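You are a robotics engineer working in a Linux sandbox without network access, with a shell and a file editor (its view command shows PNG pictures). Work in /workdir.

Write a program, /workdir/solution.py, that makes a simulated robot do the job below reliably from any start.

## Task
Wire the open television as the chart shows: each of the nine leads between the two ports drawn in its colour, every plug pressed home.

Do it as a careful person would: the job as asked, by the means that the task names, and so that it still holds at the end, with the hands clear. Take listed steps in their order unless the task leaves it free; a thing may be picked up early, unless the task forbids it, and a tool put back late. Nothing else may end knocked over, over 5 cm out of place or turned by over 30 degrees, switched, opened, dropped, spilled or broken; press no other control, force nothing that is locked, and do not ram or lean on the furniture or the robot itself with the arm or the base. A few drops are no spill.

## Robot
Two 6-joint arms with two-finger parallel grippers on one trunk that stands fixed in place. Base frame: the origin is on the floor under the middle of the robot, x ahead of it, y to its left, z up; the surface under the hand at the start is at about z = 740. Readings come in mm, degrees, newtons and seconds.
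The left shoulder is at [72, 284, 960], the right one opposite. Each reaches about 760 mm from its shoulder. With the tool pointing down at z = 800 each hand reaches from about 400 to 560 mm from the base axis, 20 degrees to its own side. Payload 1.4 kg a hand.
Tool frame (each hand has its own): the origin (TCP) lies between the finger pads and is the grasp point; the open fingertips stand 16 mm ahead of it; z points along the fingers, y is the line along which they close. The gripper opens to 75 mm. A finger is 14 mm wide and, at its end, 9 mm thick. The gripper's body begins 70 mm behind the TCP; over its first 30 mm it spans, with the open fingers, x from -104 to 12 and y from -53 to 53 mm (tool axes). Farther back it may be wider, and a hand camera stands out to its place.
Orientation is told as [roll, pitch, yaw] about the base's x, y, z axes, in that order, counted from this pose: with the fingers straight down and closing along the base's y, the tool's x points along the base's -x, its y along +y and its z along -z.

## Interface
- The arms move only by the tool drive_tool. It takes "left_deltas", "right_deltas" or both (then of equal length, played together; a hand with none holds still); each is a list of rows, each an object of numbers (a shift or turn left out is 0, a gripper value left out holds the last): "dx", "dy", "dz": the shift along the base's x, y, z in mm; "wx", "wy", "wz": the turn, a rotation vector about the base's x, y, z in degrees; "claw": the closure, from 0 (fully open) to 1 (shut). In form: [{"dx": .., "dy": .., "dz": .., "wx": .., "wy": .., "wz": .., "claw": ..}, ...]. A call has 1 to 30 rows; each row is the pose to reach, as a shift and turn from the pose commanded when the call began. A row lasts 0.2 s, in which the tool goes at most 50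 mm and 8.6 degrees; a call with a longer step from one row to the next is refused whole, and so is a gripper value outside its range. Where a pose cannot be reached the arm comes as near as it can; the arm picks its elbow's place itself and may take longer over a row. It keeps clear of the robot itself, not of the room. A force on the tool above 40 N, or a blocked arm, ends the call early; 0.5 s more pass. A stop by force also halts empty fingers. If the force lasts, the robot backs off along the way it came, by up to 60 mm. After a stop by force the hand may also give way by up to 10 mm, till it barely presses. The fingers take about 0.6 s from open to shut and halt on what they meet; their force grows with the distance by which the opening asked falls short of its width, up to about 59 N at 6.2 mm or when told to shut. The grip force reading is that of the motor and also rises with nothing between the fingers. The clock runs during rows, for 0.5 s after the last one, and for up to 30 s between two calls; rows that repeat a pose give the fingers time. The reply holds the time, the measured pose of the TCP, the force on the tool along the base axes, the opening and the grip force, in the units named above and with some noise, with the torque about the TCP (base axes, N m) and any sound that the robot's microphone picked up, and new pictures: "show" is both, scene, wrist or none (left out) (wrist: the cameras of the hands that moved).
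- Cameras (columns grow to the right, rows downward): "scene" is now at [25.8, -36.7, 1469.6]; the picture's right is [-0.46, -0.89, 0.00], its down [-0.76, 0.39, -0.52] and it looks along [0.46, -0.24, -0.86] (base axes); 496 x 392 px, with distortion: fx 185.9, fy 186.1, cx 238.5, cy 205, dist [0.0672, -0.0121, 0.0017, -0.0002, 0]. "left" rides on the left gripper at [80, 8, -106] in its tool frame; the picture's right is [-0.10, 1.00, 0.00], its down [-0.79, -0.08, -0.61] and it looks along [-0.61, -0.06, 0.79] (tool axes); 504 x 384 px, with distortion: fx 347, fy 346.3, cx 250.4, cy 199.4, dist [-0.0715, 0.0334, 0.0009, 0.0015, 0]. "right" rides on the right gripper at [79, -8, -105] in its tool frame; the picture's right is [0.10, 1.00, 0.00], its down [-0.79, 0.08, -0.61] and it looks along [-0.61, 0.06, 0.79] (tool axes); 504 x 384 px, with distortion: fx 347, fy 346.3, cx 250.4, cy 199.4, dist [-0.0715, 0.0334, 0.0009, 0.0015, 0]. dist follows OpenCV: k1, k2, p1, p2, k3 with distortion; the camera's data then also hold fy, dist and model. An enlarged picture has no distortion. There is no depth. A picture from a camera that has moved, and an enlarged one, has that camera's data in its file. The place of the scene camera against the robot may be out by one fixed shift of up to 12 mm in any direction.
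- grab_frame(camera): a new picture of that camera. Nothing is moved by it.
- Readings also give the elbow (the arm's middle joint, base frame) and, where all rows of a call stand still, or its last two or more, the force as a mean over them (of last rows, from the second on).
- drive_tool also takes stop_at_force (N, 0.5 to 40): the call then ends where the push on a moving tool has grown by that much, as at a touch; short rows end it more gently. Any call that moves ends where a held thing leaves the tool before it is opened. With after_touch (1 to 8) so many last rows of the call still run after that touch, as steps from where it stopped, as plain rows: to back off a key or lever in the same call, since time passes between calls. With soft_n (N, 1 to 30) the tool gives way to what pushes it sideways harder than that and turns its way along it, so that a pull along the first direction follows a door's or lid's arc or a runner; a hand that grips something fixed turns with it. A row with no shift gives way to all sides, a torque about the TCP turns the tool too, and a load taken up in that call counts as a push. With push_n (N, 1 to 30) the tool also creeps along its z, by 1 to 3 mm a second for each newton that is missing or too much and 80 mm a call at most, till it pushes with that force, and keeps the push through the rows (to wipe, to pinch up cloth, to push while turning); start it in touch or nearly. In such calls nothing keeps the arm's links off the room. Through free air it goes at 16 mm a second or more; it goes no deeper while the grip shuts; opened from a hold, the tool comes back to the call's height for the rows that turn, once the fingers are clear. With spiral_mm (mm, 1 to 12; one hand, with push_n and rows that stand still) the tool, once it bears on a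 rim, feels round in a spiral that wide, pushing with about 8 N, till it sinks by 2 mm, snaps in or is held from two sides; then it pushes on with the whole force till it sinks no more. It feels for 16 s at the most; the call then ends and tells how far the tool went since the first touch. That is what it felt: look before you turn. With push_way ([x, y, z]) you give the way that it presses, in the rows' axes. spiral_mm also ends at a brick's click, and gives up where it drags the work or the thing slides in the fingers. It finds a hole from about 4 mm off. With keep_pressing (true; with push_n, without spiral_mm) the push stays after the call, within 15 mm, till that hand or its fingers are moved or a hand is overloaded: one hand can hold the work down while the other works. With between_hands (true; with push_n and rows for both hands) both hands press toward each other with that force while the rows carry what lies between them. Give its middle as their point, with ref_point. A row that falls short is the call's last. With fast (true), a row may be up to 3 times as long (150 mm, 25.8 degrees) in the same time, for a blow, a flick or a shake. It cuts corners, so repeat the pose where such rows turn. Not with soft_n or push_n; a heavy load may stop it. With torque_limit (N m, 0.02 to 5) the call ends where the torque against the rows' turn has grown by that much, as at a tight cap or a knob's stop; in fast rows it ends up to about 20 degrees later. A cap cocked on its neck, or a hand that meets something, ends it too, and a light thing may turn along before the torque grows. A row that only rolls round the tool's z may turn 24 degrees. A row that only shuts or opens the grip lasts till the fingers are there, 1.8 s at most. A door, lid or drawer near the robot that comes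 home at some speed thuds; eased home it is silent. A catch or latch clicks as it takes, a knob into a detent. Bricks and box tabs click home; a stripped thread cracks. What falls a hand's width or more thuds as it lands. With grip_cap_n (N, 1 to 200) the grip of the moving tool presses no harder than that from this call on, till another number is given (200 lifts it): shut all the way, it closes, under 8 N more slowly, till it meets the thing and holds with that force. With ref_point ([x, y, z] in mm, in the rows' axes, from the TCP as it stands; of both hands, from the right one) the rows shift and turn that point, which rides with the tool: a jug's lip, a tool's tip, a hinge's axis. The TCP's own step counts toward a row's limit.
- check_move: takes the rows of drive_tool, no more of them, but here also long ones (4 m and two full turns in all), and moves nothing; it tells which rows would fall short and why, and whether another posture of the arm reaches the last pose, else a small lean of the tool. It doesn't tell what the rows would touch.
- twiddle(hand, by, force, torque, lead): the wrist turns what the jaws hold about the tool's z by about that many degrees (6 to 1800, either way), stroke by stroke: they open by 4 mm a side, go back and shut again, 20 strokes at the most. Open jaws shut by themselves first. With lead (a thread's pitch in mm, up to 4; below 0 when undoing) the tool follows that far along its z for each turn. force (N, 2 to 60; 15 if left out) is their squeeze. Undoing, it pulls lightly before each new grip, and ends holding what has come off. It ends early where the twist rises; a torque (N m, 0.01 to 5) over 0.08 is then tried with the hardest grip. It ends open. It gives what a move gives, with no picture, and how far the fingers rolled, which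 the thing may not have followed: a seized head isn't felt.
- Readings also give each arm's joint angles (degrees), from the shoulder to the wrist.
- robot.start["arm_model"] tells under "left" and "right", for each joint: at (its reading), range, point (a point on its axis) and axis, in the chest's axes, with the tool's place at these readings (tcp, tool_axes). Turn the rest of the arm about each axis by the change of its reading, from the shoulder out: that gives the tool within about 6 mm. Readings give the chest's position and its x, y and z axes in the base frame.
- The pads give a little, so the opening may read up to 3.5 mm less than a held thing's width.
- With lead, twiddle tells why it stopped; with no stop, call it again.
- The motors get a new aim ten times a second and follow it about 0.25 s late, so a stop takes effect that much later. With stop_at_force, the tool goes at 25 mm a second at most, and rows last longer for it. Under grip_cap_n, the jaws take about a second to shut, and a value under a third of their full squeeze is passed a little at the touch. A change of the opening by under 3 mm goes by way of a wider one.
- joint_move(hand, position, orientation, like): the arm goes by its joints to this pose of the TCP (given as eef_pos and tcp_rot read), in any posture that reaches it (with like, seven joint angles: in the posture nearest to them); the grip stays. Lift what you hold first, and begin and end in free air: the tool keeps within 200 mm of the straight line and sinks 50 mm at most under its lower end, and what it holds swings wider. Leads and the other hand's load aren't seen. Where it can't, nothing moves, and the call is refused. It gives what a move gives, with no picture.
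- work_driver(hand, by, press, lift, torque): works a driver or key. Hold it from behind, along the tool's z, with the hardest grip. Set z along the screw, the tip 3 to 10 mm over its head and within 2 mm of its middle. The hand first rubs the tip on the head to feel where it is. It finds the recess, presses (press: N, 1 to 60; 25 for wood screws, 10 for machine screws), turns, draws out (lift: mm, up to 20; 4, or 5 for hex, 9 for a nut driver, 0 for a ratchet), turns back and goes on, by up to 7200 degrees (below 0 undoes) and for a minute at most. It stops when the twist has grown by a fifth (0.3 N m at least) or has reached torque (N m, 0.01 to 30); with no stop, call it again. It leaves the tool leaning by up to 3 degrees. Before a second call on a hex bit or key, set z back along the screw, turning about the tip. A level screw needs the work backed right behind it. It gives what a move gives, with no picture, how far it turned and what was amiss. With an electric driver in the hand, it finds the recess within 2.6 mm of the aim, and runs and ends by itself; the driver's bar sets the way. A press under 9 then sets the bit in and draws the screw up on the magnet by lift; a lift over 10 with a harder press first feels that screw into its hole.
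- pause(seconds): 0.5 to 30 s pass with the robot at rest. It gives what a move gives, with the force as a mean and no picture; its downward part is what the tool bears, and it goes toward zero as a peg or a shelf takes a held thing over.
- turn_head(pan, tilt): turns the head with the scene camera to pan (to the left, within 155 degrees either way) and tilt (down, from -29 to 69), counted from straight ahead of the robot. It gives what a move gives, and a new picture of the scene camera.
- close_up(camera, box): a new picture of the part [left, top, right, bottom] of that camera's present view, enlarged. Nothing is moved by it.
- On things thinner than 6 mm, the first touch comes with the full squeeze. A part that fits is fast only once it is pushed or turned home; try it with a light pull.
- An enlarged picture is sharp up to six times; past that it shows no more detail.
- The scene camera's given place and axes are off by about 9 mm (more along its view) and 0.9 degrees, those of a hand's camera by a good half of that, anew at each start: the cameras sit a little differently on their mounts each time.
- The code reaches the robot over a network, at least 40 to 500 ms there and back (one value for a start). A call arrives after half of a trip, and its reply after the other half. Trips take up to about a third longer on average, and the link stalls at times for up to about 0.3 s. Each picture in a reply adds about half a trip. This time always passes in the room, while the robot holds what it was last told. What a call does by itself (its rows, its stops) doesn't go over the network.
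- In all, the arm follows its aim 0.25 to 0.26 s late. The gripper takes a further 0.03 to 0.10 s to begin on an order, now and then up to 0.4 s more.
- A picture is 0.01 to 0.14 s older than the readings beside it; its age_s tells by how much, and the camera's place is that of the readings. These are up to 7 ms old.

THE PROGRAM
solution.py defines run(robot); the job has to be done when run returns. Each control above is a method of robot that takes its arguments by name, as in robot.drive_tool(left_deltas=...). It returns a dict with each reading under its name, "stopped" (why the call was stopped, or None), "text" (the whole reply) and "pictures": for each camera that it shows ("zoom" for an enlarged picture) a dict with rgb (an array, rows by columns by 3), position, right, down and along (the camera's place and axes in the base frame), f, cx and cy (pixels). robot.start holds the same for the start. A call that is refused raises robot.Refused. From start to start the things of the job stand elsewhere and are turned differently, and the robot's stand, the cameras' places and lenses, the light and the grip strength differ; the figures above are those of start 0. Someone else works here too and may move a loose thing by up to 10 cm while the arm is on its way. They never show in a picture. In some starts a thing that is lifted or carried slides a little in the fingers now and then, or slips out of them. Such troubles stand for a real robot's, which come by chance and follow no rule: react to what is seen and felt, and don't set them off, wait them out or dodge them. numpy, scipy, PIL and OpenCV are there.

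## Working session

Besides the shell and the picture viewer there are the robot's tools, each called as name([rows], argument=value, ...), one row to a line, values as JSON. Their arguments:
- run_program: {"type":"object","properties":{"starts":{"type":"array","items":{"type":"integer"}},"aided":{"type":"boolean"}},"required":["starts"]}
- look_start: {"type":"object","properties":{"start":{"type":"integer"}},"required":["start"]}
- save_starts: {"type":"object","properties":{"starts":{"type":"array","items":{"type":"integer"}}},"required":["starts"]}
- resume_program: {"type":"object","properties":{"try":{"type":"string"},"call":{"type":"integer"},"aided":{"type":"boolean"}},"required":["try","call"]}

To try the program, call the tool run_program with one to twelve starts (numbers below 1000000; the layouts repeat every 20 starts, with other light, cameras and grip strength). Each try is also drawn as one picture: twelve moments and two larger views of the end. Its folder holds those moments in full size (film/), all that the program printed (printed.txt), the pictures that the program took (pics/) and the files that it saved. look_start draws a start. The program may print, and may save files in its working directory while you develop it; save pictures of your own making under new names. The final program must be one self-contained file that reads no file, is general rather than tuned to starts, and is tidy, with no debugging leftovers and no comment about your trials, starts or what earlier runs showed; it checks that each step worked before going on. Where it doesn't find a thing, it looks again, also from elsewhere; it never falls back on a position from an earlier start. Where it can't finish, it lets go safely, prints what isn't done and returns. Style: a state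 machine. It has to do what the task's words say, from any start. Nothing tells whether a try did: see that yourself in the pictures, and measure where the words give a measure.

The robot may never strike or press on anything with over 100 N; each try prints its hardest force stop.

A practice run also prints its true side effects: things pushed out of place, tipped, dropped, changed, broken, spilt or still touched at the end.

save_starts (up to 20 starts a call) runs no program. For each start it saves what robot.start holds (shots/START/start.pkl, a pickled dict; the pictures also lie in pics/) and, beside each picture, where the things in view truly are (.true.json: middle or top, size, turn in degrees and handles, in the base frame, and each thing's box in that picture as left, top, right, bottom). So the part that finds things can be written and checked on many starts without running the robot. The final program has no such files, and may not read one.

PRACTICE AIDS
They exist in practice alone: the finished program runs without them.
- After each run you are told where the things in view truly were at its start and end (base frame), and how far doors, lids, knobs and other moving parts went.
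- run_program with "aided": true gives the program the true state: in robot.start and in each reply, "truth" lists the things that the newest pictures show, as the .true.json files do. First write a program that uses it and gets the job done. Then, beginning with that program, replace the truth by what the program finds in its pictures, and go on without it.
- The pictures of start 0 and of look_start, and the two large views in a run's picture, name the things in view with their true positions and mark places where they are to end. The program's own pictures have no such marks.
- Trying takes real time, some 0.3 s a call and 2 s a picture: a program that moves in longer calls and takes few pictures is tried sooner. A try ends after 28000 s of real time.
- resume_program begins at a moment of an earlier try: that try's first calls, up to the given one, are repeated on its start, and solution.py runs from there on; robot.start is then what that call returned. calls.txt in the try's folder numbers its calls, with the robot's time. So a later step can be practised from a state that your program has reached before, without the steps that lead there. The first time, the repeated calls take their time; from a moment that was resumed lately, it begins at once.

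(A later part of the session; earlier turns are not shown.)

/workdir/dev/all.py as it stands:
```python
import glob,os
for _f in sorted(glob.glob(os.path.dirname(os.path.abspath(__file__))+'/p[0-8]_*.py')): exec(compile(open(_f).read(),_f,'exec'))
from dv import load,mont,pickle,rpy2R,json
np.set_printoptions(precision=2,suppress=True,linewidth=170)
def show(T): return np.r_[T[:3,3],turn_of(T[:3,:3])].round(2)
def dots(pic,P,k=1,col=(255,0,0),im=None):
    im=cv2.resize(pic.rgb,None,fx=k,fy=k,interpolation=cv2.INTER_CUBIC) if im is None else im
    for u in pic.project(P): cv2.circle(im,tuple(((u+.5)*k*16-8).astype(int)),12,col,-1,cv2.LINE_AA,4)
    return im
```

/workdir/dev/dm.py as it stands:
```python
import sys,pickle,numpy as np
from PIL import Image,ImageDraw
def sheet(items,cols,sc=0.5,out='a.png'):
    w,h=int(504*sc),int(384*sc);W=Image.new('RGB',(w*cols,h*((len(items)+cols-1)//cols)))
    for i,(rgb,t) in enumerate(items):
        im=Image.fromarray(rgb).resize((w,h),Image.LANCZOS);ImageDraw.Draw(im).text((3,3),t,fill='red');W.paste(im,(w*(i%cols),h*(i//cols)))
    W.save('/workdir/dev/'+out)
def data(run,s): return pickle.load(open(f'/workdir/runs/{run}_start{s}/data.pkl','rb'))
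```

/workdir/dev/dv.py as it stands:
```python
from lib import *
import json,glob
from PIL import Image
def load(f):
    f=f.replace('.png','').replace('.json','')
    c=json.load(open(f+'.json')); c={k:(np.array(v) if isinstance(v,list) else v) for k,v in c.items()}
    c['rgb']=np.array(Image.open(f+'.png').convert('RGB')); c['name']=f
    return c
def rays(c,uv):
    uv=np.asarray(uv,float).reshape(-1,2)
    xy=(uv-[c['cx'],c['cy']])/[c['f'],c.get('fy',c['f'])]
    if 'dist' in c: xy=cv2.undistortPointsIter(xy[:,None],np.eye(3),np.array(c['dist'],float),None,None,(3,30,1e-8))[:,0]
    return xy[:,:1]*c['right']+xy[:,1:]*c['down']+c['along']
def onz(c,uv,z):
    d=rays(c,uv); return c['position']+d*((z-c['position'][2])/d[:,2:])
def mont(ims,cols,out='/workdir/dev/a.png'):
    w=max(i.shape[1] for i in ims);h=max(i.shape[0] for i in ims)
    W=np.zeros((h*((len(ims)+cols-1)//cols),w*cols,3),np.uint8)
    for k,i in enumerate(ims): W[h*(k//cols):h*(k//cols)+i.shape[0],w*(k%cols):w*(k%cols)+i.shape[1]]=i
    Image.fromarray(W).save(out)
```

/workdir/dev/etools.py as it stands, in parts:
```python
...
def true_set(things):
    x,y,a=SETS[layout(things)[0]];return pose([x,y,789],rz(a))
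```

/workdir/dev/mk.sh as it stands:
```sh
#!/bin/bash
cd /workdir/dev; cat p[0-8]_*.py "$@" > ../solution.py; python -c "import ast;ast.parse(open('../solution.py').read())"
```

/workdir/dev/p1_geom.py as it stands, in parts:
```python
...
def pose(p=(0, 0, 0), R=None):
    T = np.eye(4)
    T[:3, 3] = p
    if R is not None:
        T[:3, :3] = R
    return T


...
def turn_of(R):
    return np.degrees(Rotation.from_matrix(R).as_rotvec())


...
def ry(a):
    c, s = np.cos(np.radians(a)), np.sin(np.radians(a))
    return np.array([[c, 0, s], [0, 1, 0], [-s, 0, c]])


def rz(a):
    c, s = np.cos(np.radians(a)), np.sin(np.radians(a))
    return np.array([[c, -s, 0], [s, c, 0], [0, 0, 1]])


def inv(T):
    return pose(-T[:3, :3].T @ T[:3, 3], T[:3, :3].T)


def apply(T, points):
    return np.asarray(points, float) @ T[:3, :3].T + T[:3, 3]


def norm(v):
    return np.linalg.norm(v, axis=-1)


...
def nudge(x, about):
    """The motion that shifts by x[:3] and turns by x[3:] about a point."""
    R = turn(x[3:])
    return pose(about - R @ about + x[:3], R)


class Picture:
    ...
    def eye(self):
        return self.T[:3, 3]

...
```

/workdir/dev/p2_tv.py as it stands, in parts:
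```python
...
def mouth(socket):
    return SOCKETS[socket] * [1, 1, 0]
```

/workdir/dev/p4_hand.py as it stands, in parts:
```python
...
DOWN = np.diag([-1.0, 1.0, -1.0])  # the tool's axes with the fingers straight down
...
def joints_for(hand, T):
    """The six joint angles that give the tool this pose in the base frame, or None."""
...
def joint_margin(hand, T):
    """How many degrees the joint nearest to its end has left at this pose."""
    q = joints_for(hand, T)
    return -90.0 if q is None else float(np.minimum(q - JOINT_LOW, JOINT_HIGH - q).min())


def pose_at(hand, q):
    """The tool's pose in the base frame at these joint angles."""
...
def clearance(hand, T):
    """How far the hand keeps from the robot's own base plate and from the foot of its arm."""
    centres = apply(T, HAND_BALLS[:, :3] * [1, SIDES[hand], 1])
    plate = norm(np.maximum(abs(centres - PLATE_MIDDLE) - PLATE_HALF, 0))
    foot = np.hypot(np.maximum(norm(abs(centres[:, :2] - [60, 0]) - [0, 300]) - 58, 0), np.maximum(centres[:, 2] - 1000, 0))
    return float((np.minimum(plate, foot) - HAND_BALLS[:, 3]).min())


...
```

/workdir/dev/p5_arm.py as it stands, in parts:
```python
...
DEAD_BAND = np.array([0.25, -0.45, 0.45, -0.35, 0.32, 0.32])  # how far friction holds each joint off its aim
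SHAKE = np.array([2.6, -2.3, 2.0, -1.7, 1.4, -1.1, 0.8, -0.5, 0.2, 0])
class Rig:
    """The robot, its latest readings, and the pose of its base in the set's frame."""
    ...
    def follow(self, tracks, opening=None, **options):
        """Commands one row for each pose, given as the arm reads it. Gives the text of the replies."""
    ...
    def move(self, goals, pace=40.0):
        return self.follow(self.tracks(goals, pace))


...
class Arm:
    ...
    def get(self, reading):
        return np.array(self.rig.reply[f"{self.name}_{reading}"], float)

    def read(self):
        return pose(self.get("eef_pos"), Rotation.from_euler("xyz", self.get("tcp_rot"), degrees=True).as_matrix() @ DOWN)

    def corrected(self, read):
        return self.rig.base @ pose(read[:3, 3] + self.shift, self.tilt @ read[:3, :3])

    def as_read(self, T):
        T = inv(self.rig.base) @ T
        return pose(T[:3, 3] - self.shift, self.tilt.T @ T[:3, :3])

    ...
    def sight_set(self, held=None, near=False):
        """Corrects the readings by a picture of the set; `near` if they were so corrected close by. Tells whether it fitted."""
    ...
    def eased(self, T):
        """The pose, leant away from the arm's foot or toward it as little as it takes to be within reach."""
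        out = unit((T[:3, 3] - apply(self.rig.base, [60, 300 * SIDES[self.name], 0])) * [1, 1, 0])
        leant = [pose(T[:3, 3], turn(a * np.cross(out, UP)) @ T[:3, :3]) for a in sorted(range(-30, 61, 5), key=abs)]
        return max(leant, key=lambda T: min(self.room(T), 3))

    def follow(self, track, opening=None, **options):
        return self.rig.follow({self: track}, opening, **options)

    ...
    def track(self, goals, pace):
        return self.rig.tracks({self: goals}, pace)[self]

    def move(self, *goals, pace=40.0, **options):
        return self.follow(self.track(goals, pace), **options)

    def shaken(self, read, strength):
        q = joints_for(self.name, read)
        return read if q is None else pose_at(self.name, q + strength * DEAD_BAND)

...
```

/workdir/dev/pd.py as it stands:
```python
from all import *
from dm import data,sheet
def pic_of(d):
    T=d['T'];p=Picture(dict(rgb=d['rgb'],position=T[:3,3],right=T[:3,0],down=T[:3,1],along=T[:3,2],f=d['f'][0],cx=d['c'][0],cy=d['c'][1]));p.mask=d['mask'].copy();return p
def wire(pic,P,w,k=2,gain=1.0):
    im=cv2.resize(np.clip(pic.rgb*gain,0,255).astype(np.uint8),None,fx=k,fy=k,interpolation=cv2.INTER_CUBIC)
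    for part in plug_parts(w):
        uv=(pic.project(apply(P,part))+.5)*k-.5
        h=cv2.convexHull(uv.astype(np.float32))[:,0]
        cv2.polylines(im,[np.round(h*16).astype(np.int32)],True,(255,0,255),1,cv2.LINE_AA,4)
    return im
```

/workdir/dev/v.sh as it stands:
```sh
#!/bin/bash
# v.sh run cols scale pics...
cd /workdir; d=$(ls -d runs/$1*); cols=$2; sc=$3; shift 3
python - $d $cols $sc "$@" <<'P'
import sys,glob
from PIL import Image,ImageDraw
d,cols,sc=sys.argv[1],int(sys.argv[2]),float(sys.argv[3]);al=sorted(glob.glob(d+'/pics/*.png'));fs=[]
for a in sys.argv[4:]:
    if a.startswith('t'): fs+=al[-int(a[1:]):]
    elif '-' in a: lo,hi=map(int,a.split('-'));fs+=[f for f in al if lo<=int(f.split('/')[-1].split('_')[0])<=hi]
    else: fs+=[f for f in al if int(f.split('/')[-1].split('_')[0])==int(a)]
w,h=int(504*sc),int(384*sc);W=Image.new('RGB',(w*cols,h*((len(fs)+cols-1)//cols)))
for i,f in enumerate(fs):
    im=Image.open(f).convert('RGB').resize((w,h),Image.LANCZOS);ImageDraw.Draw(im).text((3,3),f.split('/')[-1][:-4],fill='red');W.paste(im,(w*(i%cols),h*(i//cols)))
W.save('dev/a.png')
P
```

```bash
cd /workdir/dev; cat > t3.py <<'E'
from all import *
from dm import data
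for s,sock in ((19,5),(19,13),(11,5),(11,2)):
    d=[x for x in data('038',s) if x['sock']==sock and x['tag']=='approach']
    print(s,sock)
    for k,x in enumerate(d): print(k%2,x['d'],np.delete(x['q'],2)-x['aim'],x['read'][:3,3]-pose_at('left',x['aim'])[:3,3],x['seen'][:3,3]-x['goal'][:3,3])
for s in (0,19):
  base=pose([*eval(open('etools.py').read().split('SETS=')[1].split('\n')[0])[s][:2],789],rz(eval(open('etools.py').read().split('SETS=')[1].split('\n')[0])[s][2]))
  for z in (0,-5,-10,-12,-20): print(s,z,clearance('left',base@pose([36,60,-2+z],ry(-15)@DOWN)),joint_margin('left',base@pose([36,60,-2+z],ry(-15)@DOWN)))
E
python t3.py; grep -E 'reach' ../runs/038_start19/log.txt | cut -c1-250| head -2
```

```text
19 5
0 [ 0.  0. -0.] [-0.2  -0.45  0.2   0.11 -0.09 -0.32] [0.15 1.27 1.5 ] [0.2  1.26 1.5 ]
1 [ 0. -0. -0.] [-0.3  -0.45 -0.   -0.09 -0.39 -0.62] [1.45 0.27 2.  ] [1.46 0.22 2.  ]
0 [ 0.98 -0.27  0.15] [-0.31 -0.4  -0.48  0.56 -0.16 -0.03] [ 2.16 -0.39  3.45] [ 2.14 -0.47  3.45]
1 [-1.42  0.76  0.11] [-0.19 -0.33 -0.05  0.11 -0.22  0.  ] [ 0.8  -0.04  1.89] [ 0.79 -0.07  1.89]
0 [-0.51  0.87 -0.59] [-0.34 -0.36 -0.19 -0.08 -0.17 -0.26] [ 2.39 -0.08  2.19] [ 2.39 -0.16  2.19]
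1 [-0.14 -1.1  -0.29] [-0.19 -0.33 -0.06  0.1  -0.25 -0.4 ] [0.55 0.37 1.49] [0.56 0.35 1.49]
0 [-0.89 -0.71  0.75] [-0.34 -0.31 -0.05 -0.16 -0.17 -0.45] [ 2.02 -0.08  1.95] [ 2.01 -0.16  1.95]
1 [-0.66 -0.04  1.44] [-0.2  -0.24 -0.15  0.22 -0.13 -0.11] [ 1.21 -0.36  2.06] [ 1.2  -0.41  2.06]
19 13
0 [0. 0. 0.] [-0.4  -0.04 -0.05  0.25 -0.57 -0.07] [-0.28  1.46  0.19] [-0.23  1.47  0.19]
1 [-0. -0.  0.] [-0.2  -0.04 -0.05  0.15 -0.67  0.03] [-0.48 -0.34  0.29] [-0.49 -0.33  0.29]
0 [ 0.05 -1.15  0.37] [-0.24 -0.22 -0.11 -0.13 -0.51  0.09] [ 1.23 -0.99  1.42] [ 1.19 -1.04  1.42]
1 [0.83 0.34 1.25] [-0.39 -0.08 -0.2   0.17 -0.74 -0.26] [ 0.4  -0.11  1.34] [ 0.4  -0.13  1.34]
0 [-1.38  0.09 -0.12] [-0.4   0.16 -0.4   0.28 -0.6   0.13] [1.3  0.02 0.31] [ 1.3  -0.03  0.31]
1 [-1.31  0.42  1.06] [-0.25 -0.17 -0.24  0.27 -0.58  0.08] [ 0.75 -0.32  1.93] [ 0.73 -0.35  1.93]
0 [ 0.28 -0.72  1.02] [ 0.03  0.16 -0.47  0.46 -0.19  0.47] [ 0.31 -1.73  0.57] [ 0.25 -1.75  0.57]
1 [0.03 0.03 0.76] [-0.09  0.05 -0.08  0.   -0.47  0.24] [ 0.09 -1.08 -0.07] [ 0.05 -1.08 -0.07]
11 5
0 [ 0.  0. -0.] [-0.1  -0.46  0.15  0.06 -0.05 -0.04] [-0.11  0.61  2.26] [0.58 2.85 3.02]
1 [ 0. -0. -0.] [-0.09 -0.56 -0.13  0.06 -0.14 -0.03] [ 1.74 -0.76  4.32] [ 1.63 -1.05  4.18]
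0 [ 0.98 -0.27  0.15] [-0.12 -0.61  0.45 -0.45 -0.12  0.14] [ 0.77 -0.27  3.27] [ 0.7  -0.37  3.19]
1 [-1.42  0.76  0.11] [-0.16 -0.56 -0.4   0.4  -0.17 -0.09] [ 1.74 -0.55  5.01] [ 1.65 -0.58  4.88]
0 [-0.51  0.87 -0.59] [-0.25 -0.73  0.2   0.   -0.33 -0.19] [1.14 0.76 4.11] [0.92 0.62 3.88]
1 [-0.14 -1.1  -0.29] [-0.41 -0.43 -0.12  0.08 -0.38 -0.25] [2.11 0.63 3.51] [2.07 0.52 3.49]
0 [-0.89 -0.71  0.75] [-0.35 -0.47  0.02 -0.23 -0.29 -0.28] [ 2.55 -0.27  3.97] [ 2.52 -0.15  3.92]
1 [-0.66 -0.04  1.44] [-0.26 -0.34 -0.03 -0.29 -0.37 -0.3 ] [ 1.9  -0.43  2.58] [ 1.73 -0.6   2.37]
11 2
0 [-0.  0.  0.] [-0.15 -0.18  0.1  -0.18 -0.03 -0.26] [1.01 0.54 0.81] [1.08 1.8  0.82]
1 [ 0. -0.  0.] [-0.45 -0.5   0.06  0.05 -0.36 -0.26] [1.31 0.48 2.22] [1.23 0.77 2.15]
0 [-0.93 -1.26  1.07] [-0.13 -0.25 -0.34  0.18 -0.1  -0.34] [ 2.27 -0.69  2.85] [ 2.21 -0.37  2.79]
1 [ 1.08  1.13 -0.08] [-0.07 -0.26 -0.18  0.09 -0.22  0.02] [ 1.01 -1.03  2.1 ] [ 1.15 -0.76  2.19]
0 [-0.68 -1.48  0.44] [-0.14 -0.1  -0.22  0.1  -0.11 -0.25] [ 1.42 -0.46  1.28] [1.52 0.06 1.34]
1 [ 0.66  1.01 -0.65] [-0.23 -0.48  0.19 -0.27 -0.33 -0.44] [ 0.93 -0.22  1.47] [ 0.91 -0.02  1.44]
0 [-0.85  0.42  0.92] [-0.17 -0.4  -0.09  0.01 -0.36 -0.18] [ 1.06 -0.46  2.3 ] [ 1.25 -0.17  2.44]
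1 [ 1.39 -1.05 -0.05] [-0.16 -0.43 -0.3   0.34 -0.16 -0.38] [ 1.35 -0.35  3.27] [ 1.19 -0.14  3.15]
0 0 16.39273240531847 59.49873779810338
0 -5 12.960560614559093 60.49605551741624
0 -10 9.920395792462799 61.487105613447284
0 -12 8.838960620385969 61.47216043666727
0 -20 5.489212778014117 61.08015420738445
19 0 5.060980664019951 38.28463444982995
19 -5 0.06347453983677909 37.92976661639585
19 -10 -4.932723930665809 37.59928944612773
19 -12 -6.93057995671391 37.47398873111206
19 -20 -14.912567125207062 37.012572277185086
  #52 l t=50 n=4 [ 36.3  61.7  -6.4   0.1 -15.5  -0.2] F [-0.4 -0.3  1. ] w 0.0 39.1 left hand out of reach, approached as far as the arm can: row 1 (row 1: the arm would meet the robot's body; short by 5.0 mm and 0.0 degrees)
  #54 l t=51 n=4 [ 36.3  61.7  -6.5   0.1 -15.5  -0.2] F [ 0.  -0.7  1.1] w 0.0 39.0 left hand out of reach, approached as far as the arm can: row 1 (row 1: the arm would meet the robot's body; short by 15.0 mm and 1.0 degrees)
```

```bash
cd /workdir/dev; cat > e28.py <<'E'
def run(robot):
    rig=Rig(robot);A,B=rig.arms['left'],rig.arms['right'];things=robot.start['truth']
    rig.base=inv(true_set(things));B.move(B.eased(pose([100,-400,200],DOWN)))
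    rec=[]
    def go(track,tag,**k):
        t=A.follow(track)
        rec.append(dict(tag=tag,aim=track[-1],read=A.read(),q=A.get('joint angles'),F=A.get('force'),M=A.get('torque'),t=rig.reply['clock'],bad='reach' in t,**k))
    rng=np.random.default_rng(1)
    G=pose([130,136,-18+16],ry(-20)@DOWN);A.move(pose([0,0,90])@G,pose([0,0,50])@G,opening=0);A.sight_set();A.move(pose([0,0,5])@G,pace=10)
    for k in range(24):
        d=np.r_[rng.uniform(-6,6,2),-rng.uniform(10,32),rng.uniform(-3,3,3)]
        go([A.as_read(nudge(d,G[:3,3])@G)]*5,'press',d=d)
    A.move(pose([0,0,60])@G,opening=30)
    SH={'plain':[0],'short':[1.6,-1.1,0.7,-0.3,0],'long':list(SHAKE),'fine':[1.2,-1.1,1,-0.9,0.8,-0.6,0.4,-0.2,0]}
    for sock,lean in ((5,-15),(13,-25)):
      for k in range(16):
        G=A.as_read(pose(mouth(sock)+[0,0,45]+rng.uniform(-5,5,3),ry(lean)@DOWN));kind=list(SH)[k%4];aim=G.copy()
        A.move(A.corrected(pose([0,0,8])@G))
        go([A.shaken(aim,s) for s in SHAKE],'first',goal=G,kind=kind)
        for i in range(3):
            e=G[:3,3]-A.read()[:3,3];aim=pose(e*(1 if kind=='plain' or i==0 else 0.6))@aim
            go([A.shaken(aim,s) for s in SH[kind]],'fix%d'%i,goal=G,kind=kind)
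        here=A.read();aim=pose([0,0,-3.5])@aim
        go([A.shaken(aim,s) for s in SH[kind]],'down',goal=pose([0,0,-3.5])@here,kind=kind)
    pickle.dump(rec,open('data.pkl','wb'))
E
./mk.sh ecommon.py etools.py e28.py
```

```text
(no output)
```

run_program(starts=[0,11,19], aided=true)

```text
start 0: the program ran to its end; ended at 404 s after 221 calls; force stops 0; side effects: none; picture: runs/039_start0/film.png
truly, at the start (base frame, mm): yellow lead middle [388.0, -165.0, 746.0]; yellow plug middle [275.0, -165.0, 748.0], turned -90.0 degrees; yellow plug middle [501.0, -165.0, 748.0], turned -90.0 degrees; blue lead middle [388.0, -200.0, 746.0]; blue plug middle [275.0, -200.0, 748.0], turned -90.0 degrees; blue plug middle [501.0, -200.0, 748.0], turned -90.0 degrees; brown lead middle [388.0, -235.0, 746.0]; brown plug middle [275.0, -235.0, 748.0], turned -90.0 degrees; brown plug middle [501.0, -235.0, 748.0], turned -90.0 degrees; green lead middle [388.0, -270.0, 746.0]; green plug middle [275.0, -270.0, 748.0], turned -90.0 degrees; green plug middle [501.0, -270.0, 748.0], turned -90.0 degrees; white lead middle [388.0, -305.0, 746.0]; white plug middle [275.0, -305.0, 748.0], turned -90.0 degrees; white plug middle [501.0, -305.0, 748.0], turned -90.0 degrees; pink lead middle [388.0, -340.0, 746.0]
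truly, at the end (base frame, mm): yellow lead middle [388.0, -165.0, 746.0]; yellow plug middle [501.0, -165.0, 748.0], turned -90.0 degrees; blue lead middle [388.0, -200.0, 746.0]; blue plug middle [275.0, -200.0, 748.0], turned -90.0 degrees; blue plug middle [501.0, -200.0, 748.0], turned -90.0 degrees; brown lead middle [388.0, -235.0, 746.0]; brown plug middle [275.0, -235.0, 748.0], turned -90.0 degrees; brown plug middle [501.0, -235.0, 748.0], turned -90.0 degrees; green lead middle [388.0, -270.0, 746.0]; green plug middle [501.0, -270.0, 748.0], turned -90.0 degrees; white lead middle [388.0, -305.0, 746.0]; white plug middle [275.0, -305.0, 748.0], turned -90.0 degrees; white plug middle [501.0, -305.0, 748.0], turned -90.0 degrees; pink lead middle [388.0, -340.0, 746.0]; pink plug middle [501.0, -340.0, 748.0], turned -90.0 degrees; purple lead middle [388.0, -375.0, 746.0]

start 11: the program ran to its end; ended at 453 s after 221 calls; force stops 0; side effects: none; picture: runs/039_start11/film.png
truly, at the start (base frame, mm): yellow lead middle [401.0, -225.0, 746.0]; yellow plug middle [289.0, -212.0, 748.0], turned -97.0 degrees; yellow plug middle [513.0, -239.0, 748.0], turned -97.0 degrees; blue lead middle [397.0, -260.0, 746.0]; blue plug middle [284.0, -246.0, 748.0], turned -97.0 degrees; blue plug middle [509.0, -274.0, 748.0], turned -97.0 degrees; brown lead middle [392.0, -295.0, 746.0]; brown plug middle [280.0, -281.0, 748.0], turned -97.0 degrees; brown plug middle [505.0, -308.0, 748.0], turned -97.0 degrees; green lead middle [388.0, -329.0, 746.0]; green plug middle [276.0, -316.0, 748.0], turned -97.0 degrees; green plug middle [500.0, -343.0, 748.0], turned -97.0 degrees; white lead middle [384.0, -364.0, 746.0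]; white plug middle [272.0, -351.0, 748.0], turned -97.0 degrees; white plug middle [496.0, -378.0, 748.0], turned -97.0 degrees; pink lead middle [380.0, -399.0, 746.0]
truly, at the end (base frame, mm): yellow lead middle [381.0, -253.0, 746.0]; yellow plug middle [494.0, -254.0, 748.0], turned -91.0 degrees; blue lead middle [381.0, -288.0, 746.0]; blue plug middle [268.0, -287.0, 748.0], turned -90.0 degrees; blue plug middle [494.0, -289.0, 748.0], turned -90.0 degrees; brown lead middle [381.0, -323.0, 746.0]; brown plug middle [268.0, -322.0, 748.0], turned -90.0 degrees; brown plug middle [494.0, -324.0, 748.0], turned -91.0 degrees; green lead middle [381.0, -358.0, 746.0]; green plug middle [494.0, -360.0, 748.0], turned -91.0 degrees; white lead middle [381.0, -393.0, 746.0]; white plug middle [268.0, -393.0, 748.0], turned -90.0 degrees; white plug middle [494.0, -395.0, 748.0], turned -90.0 degrees; pink lead middle [381.0, -428.0, 746.0]; pink plug middle [494.0, -430.0, 748.0], turned -90.0 degrees; purple lead middle [381.0, -463.0, 746.0]

start 19: the program ran to its end; ended at 394 s after 221 calls; force stops 1, the hardest at 40 N; side effects: none; picture: runs/039_start19/film.png
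truly, at the start (base frame, mm): yellow lead middle [338.0, -115.0, 746.0]; yellow plug middle [225.0, -115.0, 748.0], turned -90.0 degrees; yellow plug middle [451.0, -115.0, 748.0], turned -90.0 degrees; blue lead middle [338.0, -150.0, 746.0]; blue plug middle [225.0, -150.0, 748.0], turned -90.0 degrees; blue plug middle [451.0, -150.0, 748.0], turned -90.0 degrees; brown lead middle [338.0, -185.0, 746.0]; brown plug middle [225.0, -185.0, 748.0], turned -90.0 degrees; brown plug middle [451.0, -185.0, 748.0], turned -90.0 degrees; green lead middle [338.0, -220.0, 746.0]; green plug middle [225.0, -220.0, 748.0], turned -90.0 degrees; green plug middle [451.0, -220.0, 748.0], turned -90.0 degrees; white lead middle [338.0, -255.0, 746.0]; white plug middle [225.0, -255.0, 748.0], turned -90.0 degrees; white plug middle [451.0, -255.0, 748.0], turned -90.0 degrees; pink lead middle [338.0, -290.0, 746.0]
truly, at the end (base frame, mm): yellow lead middle [337.0, -145.0, 746.0]; yellow plug middle [226.0, -164.0, 748.0], turned -80.0 degrees; yellow plug middle [449.0, -128.0, 748.0], turned -85.0 degrees; blue lead middle [325.0, -183.0, 746.0]; blue plug middle [213.0, -196.0, 748.0], turned -83.0 degrees; blue plug middle [438.0, -170.0, 748.0], turned -84.0 degrees; brown lead middle [330.0, -218.0, 746.0]; brown plug middle [218.0, -232.0, 748.0], turned -82.0 degrees; brown plug middle [442.0, -204.0, 748.0], turned -83.0 degrees; green lead middle [333.0, -252.0, 746.0]; green plug middle [220.0, -263.0, 748.0], turned -84.0 degrees; green plug middle [445.0, -238.0, 748.0], turned -83.0 degrees; white lead middle [332.0, -287.0, 746.0]; white plug middle [220.0, -299.0, 748.0], turned -85.0 degrees; white plug middle [444.0, -273.0, 748.0], turned -82.0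 degrees; pink lead middle [336.0, -318.0, 746.0]
```

```bash
cd /workdir/dev; cat > t3.py <<'E'
from all import *
from dm import data
def jac(h,q):
    T=pose_at(h,q);return np.array([np.r_[(pose_at(h,q+0.01*e)[:3,3]-T[:3,3])/np.radians(0.01)/1000,turn_of(pose_at(h,q+0.01*e)[:3,:3]@T[:3,:3].T)/0.01] for e in np.eye(6)]).T
R={}
for s in (0,11,19):
    D=data('039',s);d=[x for x in D if x['tag']=='press'];print(s,sum(x['bad'] for x in D))
    dq=np.array([np.delete(x['q'],2)-joints_for('left',x['aim']) for x in d]);tau=np.array([jac('left',np.delete(x['q'],2)).T@np.r_[x['F'],x['M']] for x in d])
    for j in range(6):
        p=np.polyfit(dq[:,j],tau[:,j],1);print(' J',j+1,'Nm/deg %.3f off %.2f res %.3f range %.1f'%(p[0],p[1],(np.polyval(p,dq[:,j])-tau[:,j]).std(),np.ptp(dq[:,j])),end=';')
    print()
    for x in D:
        if x['tag']!='press': R.setdefault((x['kind'],x['tag']),[]).append(x['read'][:3,3]-x['goal'][:3,3])
for k,v in sorted(R.items()): print(k,np.mean(v,0),np.std(v,0),np.percentile(norm(np.array(v)[:,:2]),[50,90]))
E
python t3.py
```

```text
0 0
 J 1 Nm/deg 0.659 off 0.05 res 0.236 range 1.1; J 2 Nm/deg 0.911 off -1.79 res 0.604 range 2.7; J 3 Nm/deg 1.113 off -0.34 res 0.354 range 1.4; J 4 Nm/deg 0.149 off -0.11 res 0.392 range 5.2; J 5 Nm/deg 0.108 off 0.05 res 0.102 range 3.3; J 6 Nm/deg 0.117 off -0.05 res 0.047 range 1.7;
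11 0
 J 1 Nm/deg 0.819 off 0.00 res 0.262 range 0.8; J 2 Nm/deg 0.728 off -1.98 res 0.654 range 2.5; J 3 Nm/deg 0.934 off -0.50 res 0.408 range 2.1; J 4 Nm/deg 0.099 off 0.18 res 0.418 range 5.3; J 5 Nm/deg 0.118 off 0.04 res 0.104 range 2.8; J 6 Nm/deg 0.104 off -0.05 res 0.045 range 1.5;
19 0
 J 1 Nm/deg 0.683 off -0.02 res 0.145 range 1.1; J 2 Nm/deg 1.344 off -0.00 res 0.953 range 3.3; J 3 Nm/deg 1.400 off 0.28 res 0.362 range 1.4; J 4 Nm/deg 0.254 off -0.27 res 0.407 range 5.1; J 5 Nm/deg 0.033 off 0.10 res 0.125 range 4.0; J 6 Nm/deg 0.096 off -0.06 res 0.044 range 1.8;
('fine', 'down') [ 0.3  -0.33  0.91] [0.72 0.55 1.1 ] [0.64 1.6 ]
('fine', 'first') [-0.78  0.48 -1.81] [1.05 2.12 7.68] [1.   1.79]
('fine', 'fix0') [-0.4   0.2  -0.87] [0.71 1.16 3.65] [0.63 1.2 ]
('fine', 'fix1') [ 0.08 -0.02 -0.27] [0.43 0.72 1.95] [0.58 1.29]
('fine', 'fix2') [-0.03  0.01 -0.33] [0.61 0.64 1.33] [0.81 1.31]
('long', 'down') [-0.04  0.07  0.12] [0.55 0.34 0.99] [0.6  0.89]
('long', 'first') [-1.11  0.72 -3.22] [ 1.21  2.73 10.11] [0.92 1.85]
('long', 'fix0') [ 0.02 -0.09  0.46] [1.45 2.39 8.22] [0.77 1.73]
('long', 'fix1') [ 0.09 -0.01  0.29] [0.7  1.14 3.96] [0.52 1.37]
('long', 'fix2') [ 0.07 -0.01 -0.17] [0.46 0.39 1.9 ] [0.52 0.96]
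('plain', 'down') [ 0.34 -0.45  2.16] [0.72 0.58 0.83] [0.82 1.58]
('plain', 'first') [-0.51  1.92 -4.04] [ 1.01  4.85 10.5 ] [1.12 7.87]
('plain', 'fix0') [-0.49  0.69 -1.09] [1.35 2.2  3.53] [0.79 5.2 ]
('plain', 'fix1') [-0.02  0.12 -0.58] [0.93 0.72 2.52] [0.85 1.86]
('plain', 'fix2') [-0.21  0.1  -0.29] [0.83 0.64 1.24] [0.43 1.96]
('short', 'down') [ 0.43 -0.45  1.22] [0.83 0.83 1.11] [0.92 1.59]
('short', 'first') [-1.41  1.15 -4.12] [ 1.73  3.   10.64] [1.32 7.24]
('short', 'fix0') [-0.74  0.77 -1.92] [2.16 2.36 5.65] [0.61 4.87]
('short', 'fix1') [-0.38  0.45 -0.96] [1.43 1.5  2.79] [0.7  2.84]
('short', 'fix2') [ 0.65 -0.51  0.73] [2.72 3.11 5.73] [0.78 1.87]
```

```bash
cd /workdir/dev; grep -nE 'stopped|reach' ../runs/039_start19/log.txt | cut -c1-330 | head -4; cat > t4.py <<'E'
from all import *
from dm import data
for s in (0,11,19):
    D=data('039',s);print(s,[np.round(x['read'][2,3]-x['goal'][2,3]).astype(int).item() for x in D if x['tag']=='first'])
E
python t4.py; sed -n 30,36p ../runs/039_start19/log.txt | cut -c1-200; cp ../runs/039_start19/film.png a.png
```

```text
5:  #5 l t=8 n=5 [130.  138.    0.3   0.7 -20.6  -0.4] F [ 0.2  1.1 -0.5] w 0.3 0.0 stops so far: 1, the hardest at 40 N | stopped in row 2 (left hand): the force on the tool passed its limit at 40 N (the readings are from after the stop); the commanded pose is now the measured one
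0 [-1, 0, -1, 0, 0, 1, 1, 0, 1, 0, 0, 1, -1, 0, 1, -1, -1, 1, 0, 1, -1, 0, 0, -1, -1, 0, 1, -1, 1, -1, -1, 0]
11 [-37, -36, -37, -39, -35, -38, -37, 0, 1, -1, 0, 0, -1, 0, 0, 0, 1, 0, 0, 1, -1, 0, 0, 0, 1, -2, 0, -1, 1, 1, 0, 1]
19 [-20, -20, 0, -1, -1, -1, -1, 0, -1, 0, -1, -1, 0, 0, -1, -1, -1, -1, 0, 0, -1, -2, 0, -1, 0, 0, 0, 0, -1, -1, -1, 0]
  #30 l t=47 n=3 [ 78.3  78.8  28.1   4.7 -17.2  -2.5] F [  4.4   6.1 -14.1] w 22.4 0.0 stops so far: 1, the hardest at 40 N
  #31 l t=50 n=10 [ 73.5  71.3  23.2   3.5 -15.7  -2.8] F [  4.4   3.9 -14.9] w 22.4 0.0 stops so far: 1, the hardest at 40 N
  #32 l t=51 n=1 [ 68.5  61.   36.8   5.6 -15.7  -3.2] F [  1.3   4.5 -18.5] w 22.4 0.0 stops so far: 1, the hardest at 40 N
  #33 l t=51 n=1 [ 67.6  56.7  39.3   6.1 -14.7  -3.3] F [  0.4   4.9 -18.7] w 22.5 0.0 stops so far: 1, the hardest at 40 N
  #34 l t=52 n=1 [ 67.6  56.2  40.8   6.3 -14.3  -3.2] F [ -0.2   4.6 -19.3] w 22.5 0.0 stops so far: 1, the hardest at 40 N
  #35 l t=53 n=1 [ 68.   55.7  40.3   6.2 -14.4  -3.2] F [  1.6   3.1 -18.8] w 22.5 0.1 stops so far: 1, the hardest at 40 N
  #36 l t=54 n=1 [ 67.6  61.8  25.2   3.5 -13.6  -1.6] F [  2.5  -0.8 -18.5] w 22.5 0.0 stops so far: 1, the hardest at 40 N
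```

View /workdir/dev/a.png

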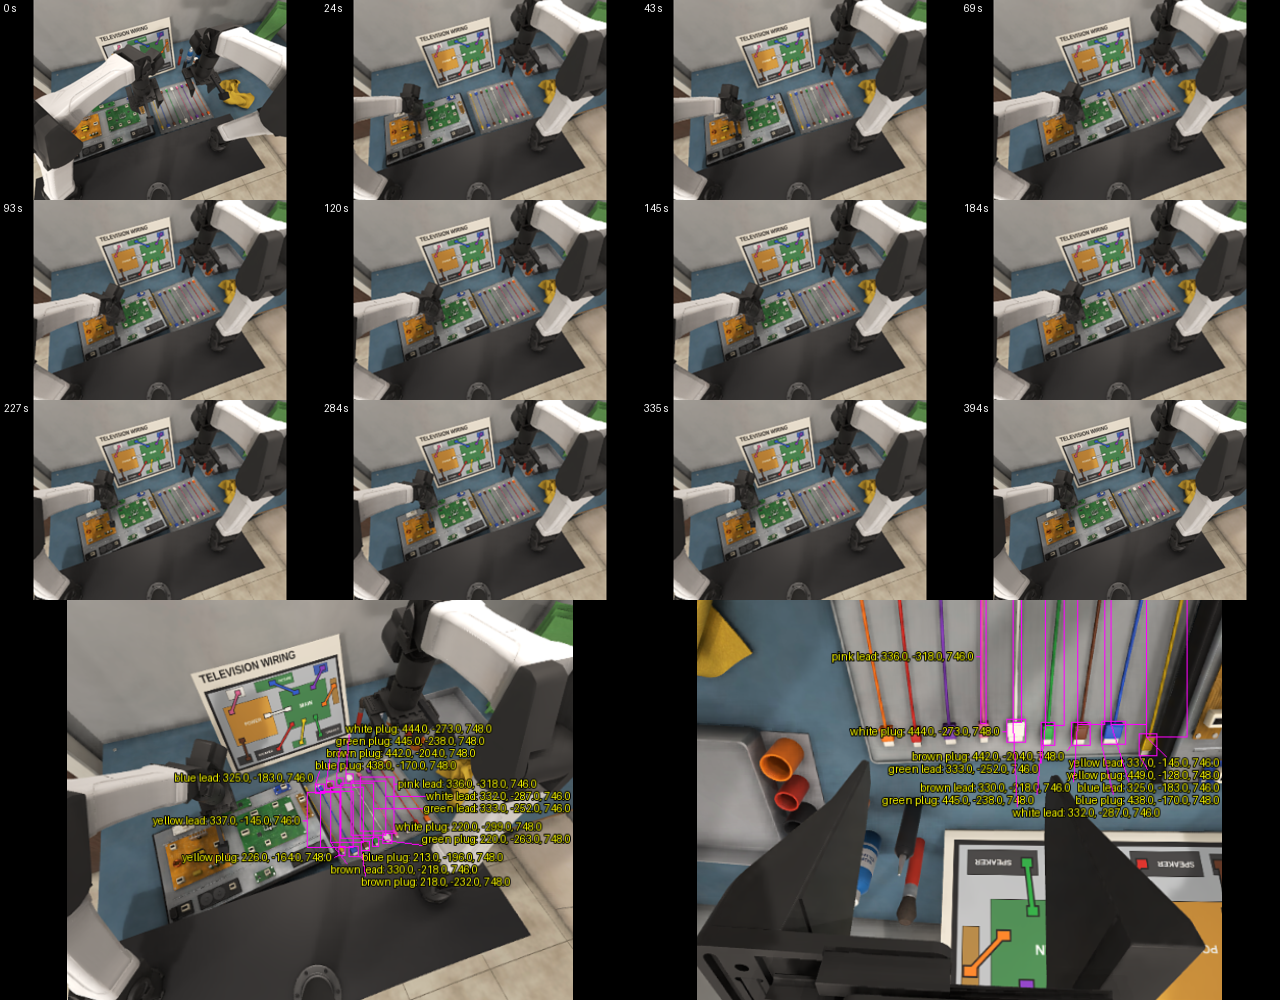

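```bash
cd /workdir/dev; cat > t3.py <<'E'
from all import *
from dm import data
def jac(h,q,p):
    T=pose_at(h,q);return np.array([(apply(pose_at(h,q+0.01*e),p)-apply(T,p))/np.radians(0.01)/1000 for e in np.eye(6)]).T
for s in (0,11,19):
    D=data('039',s);d=[x for x in D if x['tag']=='press'][1:]
    dq=np.array([np.delete(x['q'],2)-joints_for('left',x['aim']) for x in d]);tau=np.array([jac('left',np.delete(x['q'],2),[7.3,0,16]).T@x['F'] for x in d])
    for j in range(6):
        c=(tau[:,j]@dq[:,j])/(tau[:,j]@tau[:,j]);print(' J',j+1,'K %.2f res %.2f rms %.1f'%(1/c,(c*tau[:,j]-dq[:,j]).std(),np.sqrt((dq[:,j]**2).mean())),end=';')
    print()
    if s==0:
        for x,a,b in list(zip(d,dq,tau))[:10]: print(x['d'].round(0),x['F'],x['M'],a,b)
q=joints_for('left',pose([335,20,815],ry(-15)@DOWN));print(q,apply(pose_at('left',q+DEAD_BAND),[7,0,29])-apply(pose_at('left',q),[7,0,29]))
print(jac('left',q,[7,0,29])*1000*np.radians(1))
E
python t3.py
```

```text
 J 1 K 1.62 res 0.22 rms 0.3; J 2 K 1.50 res 0.55 rms 3.4; J 3 K 1.45 res 0.19 rms 1.4; J 4 K 0.18 res 2.47 rms 4.8; J 5 K 0.25 res 0.71 rms 1.2; J 6 K 0.17 res 0.46 rms 1.0;
[  4.  -1. -22.  -3.   2.   0.] [-5.7  3.7 16.7] [0.13 0.12 0.06] [ 0.08 -3.53 -0.78  4.85  1.23 -0.65] [-0.15 -4.61 -1.04  1.    0.12 -0.17]
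[ -2.   3. -17.  -0.  -2.  -1.] [-2.4  1.3 14.4] [ 0.03  0.18 -0.02] [ 0.05 -2.36 -1.39  3.42  0.39 -0.23] [ 0.03 -4.57 -2.32 -0.11  0.19 -0.06]
[ -4.  -3. -27.  -1.  -0.   3.] [-5.7  3.6 19.9] [ 0.06  0.24 -0.09] [-0.14 -3.83 -1.55  5.14  1.48 -1.65] [-0.1  -5.75 -1.84  0.77  0.29 -0.2 ]
[  6.   3. -22.  -1.  -2.   3.] [-5.3  1.2 18. ] [0.13 0.2  0.05] [ 0.51 -3.33 -1.48  5.82  0.73 -0.73] [ 0.59 -5.38 -2.1   0.4  -0.06 -0.07]
[  0.  -5. -24.   2.   1.   3.] [-5.6  3.2 15.2] [-0.01  0.16 -0.02] [-0.37 -3.69 -0.7   4.21  0.68 -1.41] [ 0.01 -4.16 -0.78  1.1   0.22 -0.21]
[ -6.   0. -20.  -3.   1.   2.] [-2.3  1.2 15.5] [0.14 0.15 0.  ] [ 0.12 -2.42 -2.01  4.12  2.3  -0.73] [ 0.04 -4.99 -2.59 -0.11  0.12 -0.04]
[  1.  -3. -28.   0.   0.   2.] [-6.7  4.2 19.6] [0.03 0.18 0.01] [-0.21 -4.29 -1.22  5.75  0.72 -0.71] [-0.11 -5.43 -1.22  1.19  0.29 -0.24]
[ -4.   4. -25.   2.  -2.   2.] [-3.9  1.4 18.2] [ 0.05  0.25 -0.02] [-0.19 -3.44 -1.87  4.41 -0.05 -1.05] [ 0.27 -5.66 -2.61  0.13  0.19 -0.09]
[ -4.  -5. -29.   2.   2.  -0.] [-5.6  4.  16.9] [0.03 0.1  0.03] [-0.26 -4.16 -0.95  4.49  2.   -1.01] [-0.25 -4.66 -0.94  1.22  0.4  -0.26]
[ -3.  -6. -24.   1.   2.  -1.] [-3.   2.5 15.3] [0.11 0.16 0.  ] [ 0.   -3.25 -1.4   4.81  2.57 -0.56] [-0.25 -4.67 -1.85  0.49  0.38 -0.17]
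 J 1 K 2.33 res 0.18 rms 0.2; J 2 K 1.44 res 0.63 rms 3.1; J 3 K 1.52 res 0.34 rms 1.1; J 4 K 0.27 res 2.04 rms 3.8; J 5 K 0.40 res 0.62 rms 0.8; J 6 K 0.19 res 0.44 rms 0.8;
 J 1 K 1.12 res 0.17 rms 0.3; J 2 K 1.32 res 0.46 rms 4.3; J 3 K 1.11 res 0.28 rms 1.5; J 4 K 0.28 res 1.68 rms 5.9; J 5 K 0.58 res 0.63 rms 0.8; J 6 K 0.26 res 0.38 rms 0.8;
[ 45.57  31.8  101.56  36.01 100.65  44.58] [-0.49 -0.65  1.19]
[[-4.89 -2.14 -4.88 -3.35  2.47  0.  ]
 [-4.81  2.18  4.98  3.42  2.43 -0.89]
 [ 0.   -6.51 -4.08 -0.25  0.02  0.  ]]
```

```bash
cd /workdir/dev; cat > t3.py <<'E'
from pd import *
it=[]
for s in (0,11):
    for d in data('037',s):
        if d['tag'] in('held','hover'): it.append((d['rgb'],f"{s} {d['tag']} {d['col']}"))
sheet(it,4,0.75)
E
python t3.py
```

```text
(no output)
```

View /workdir/dev/a.png

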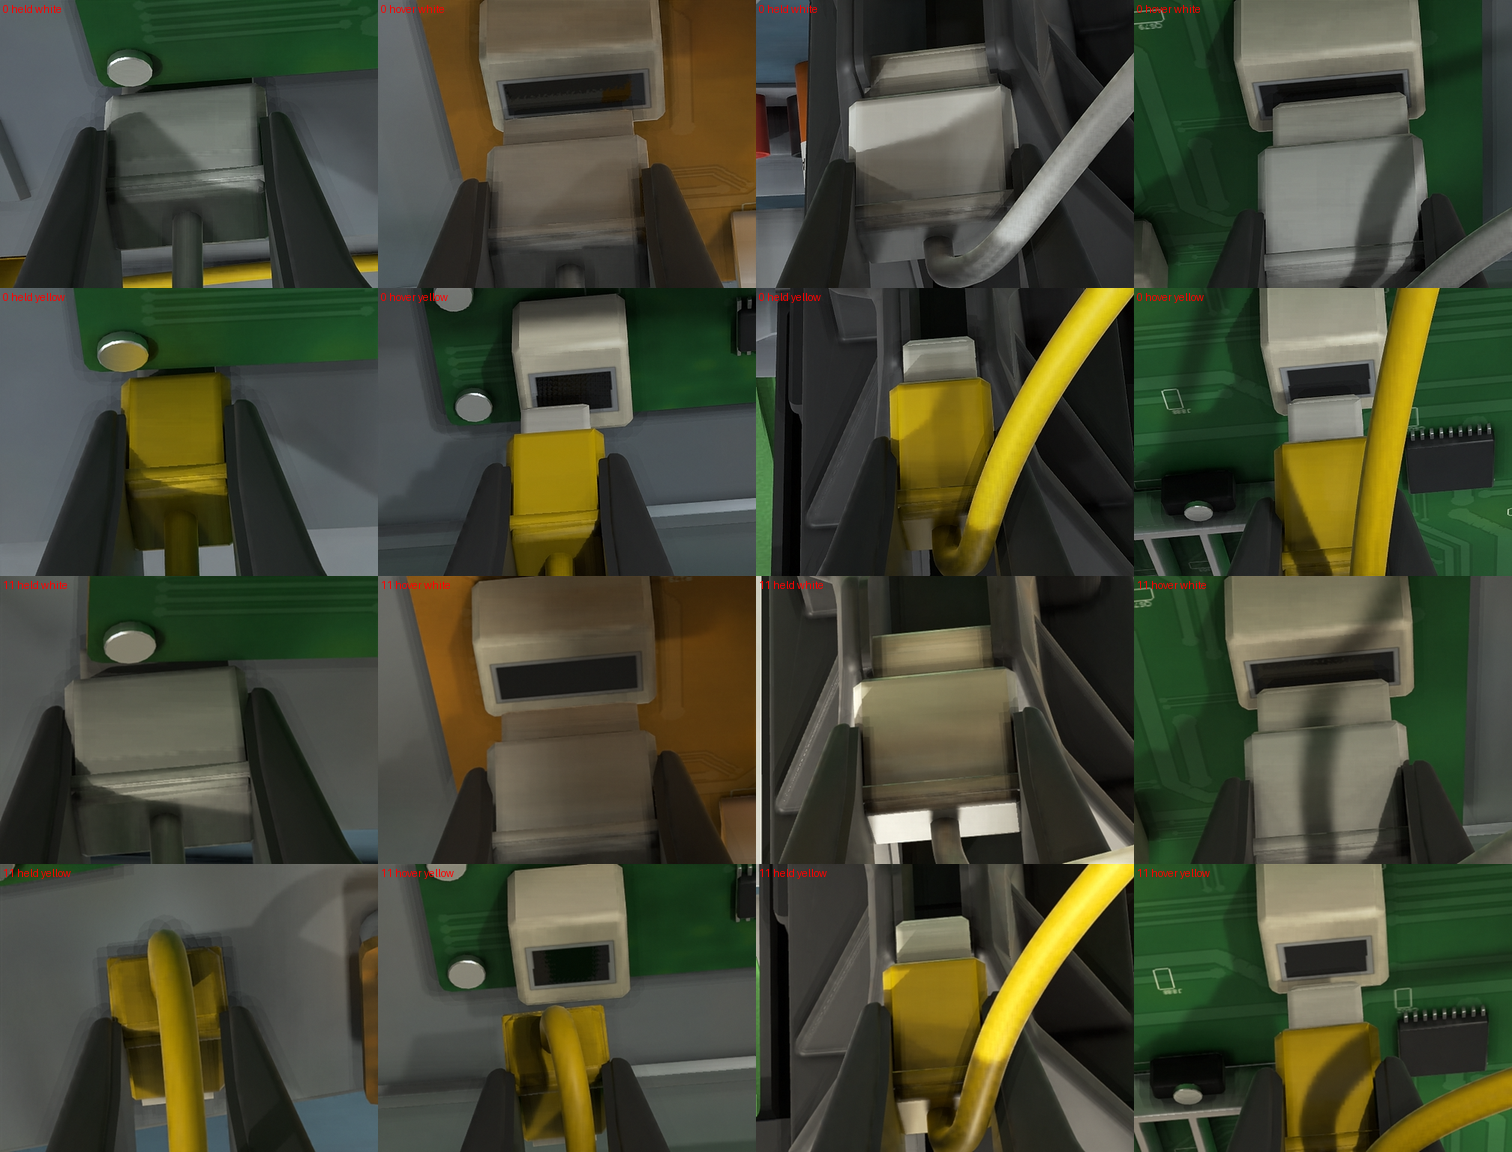

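```bash
cd /workdir/dev; ./v.sh 028_start0 2 1.4 5-8; ls ../runs/028_start0/pics | head -20; ls ../shots | head -30
```

```text
000_left.json
000_left.png
000_right.json
000_right.png
000_scene.json
000_scene.png
004_scene.json
004_scene.png
005_scene.json
005_scene.png
006_zoom.json
006_zoom.png
007_zoom.json
007_zoom.png
008_zoom.json
008_zoom.png
011_right.json
011_right.png
013_zoom.json
013_zoom.png
0
1
10
11
12
13
14
15
16
17
18
19
2
3
4
5
6
7
8
9
```

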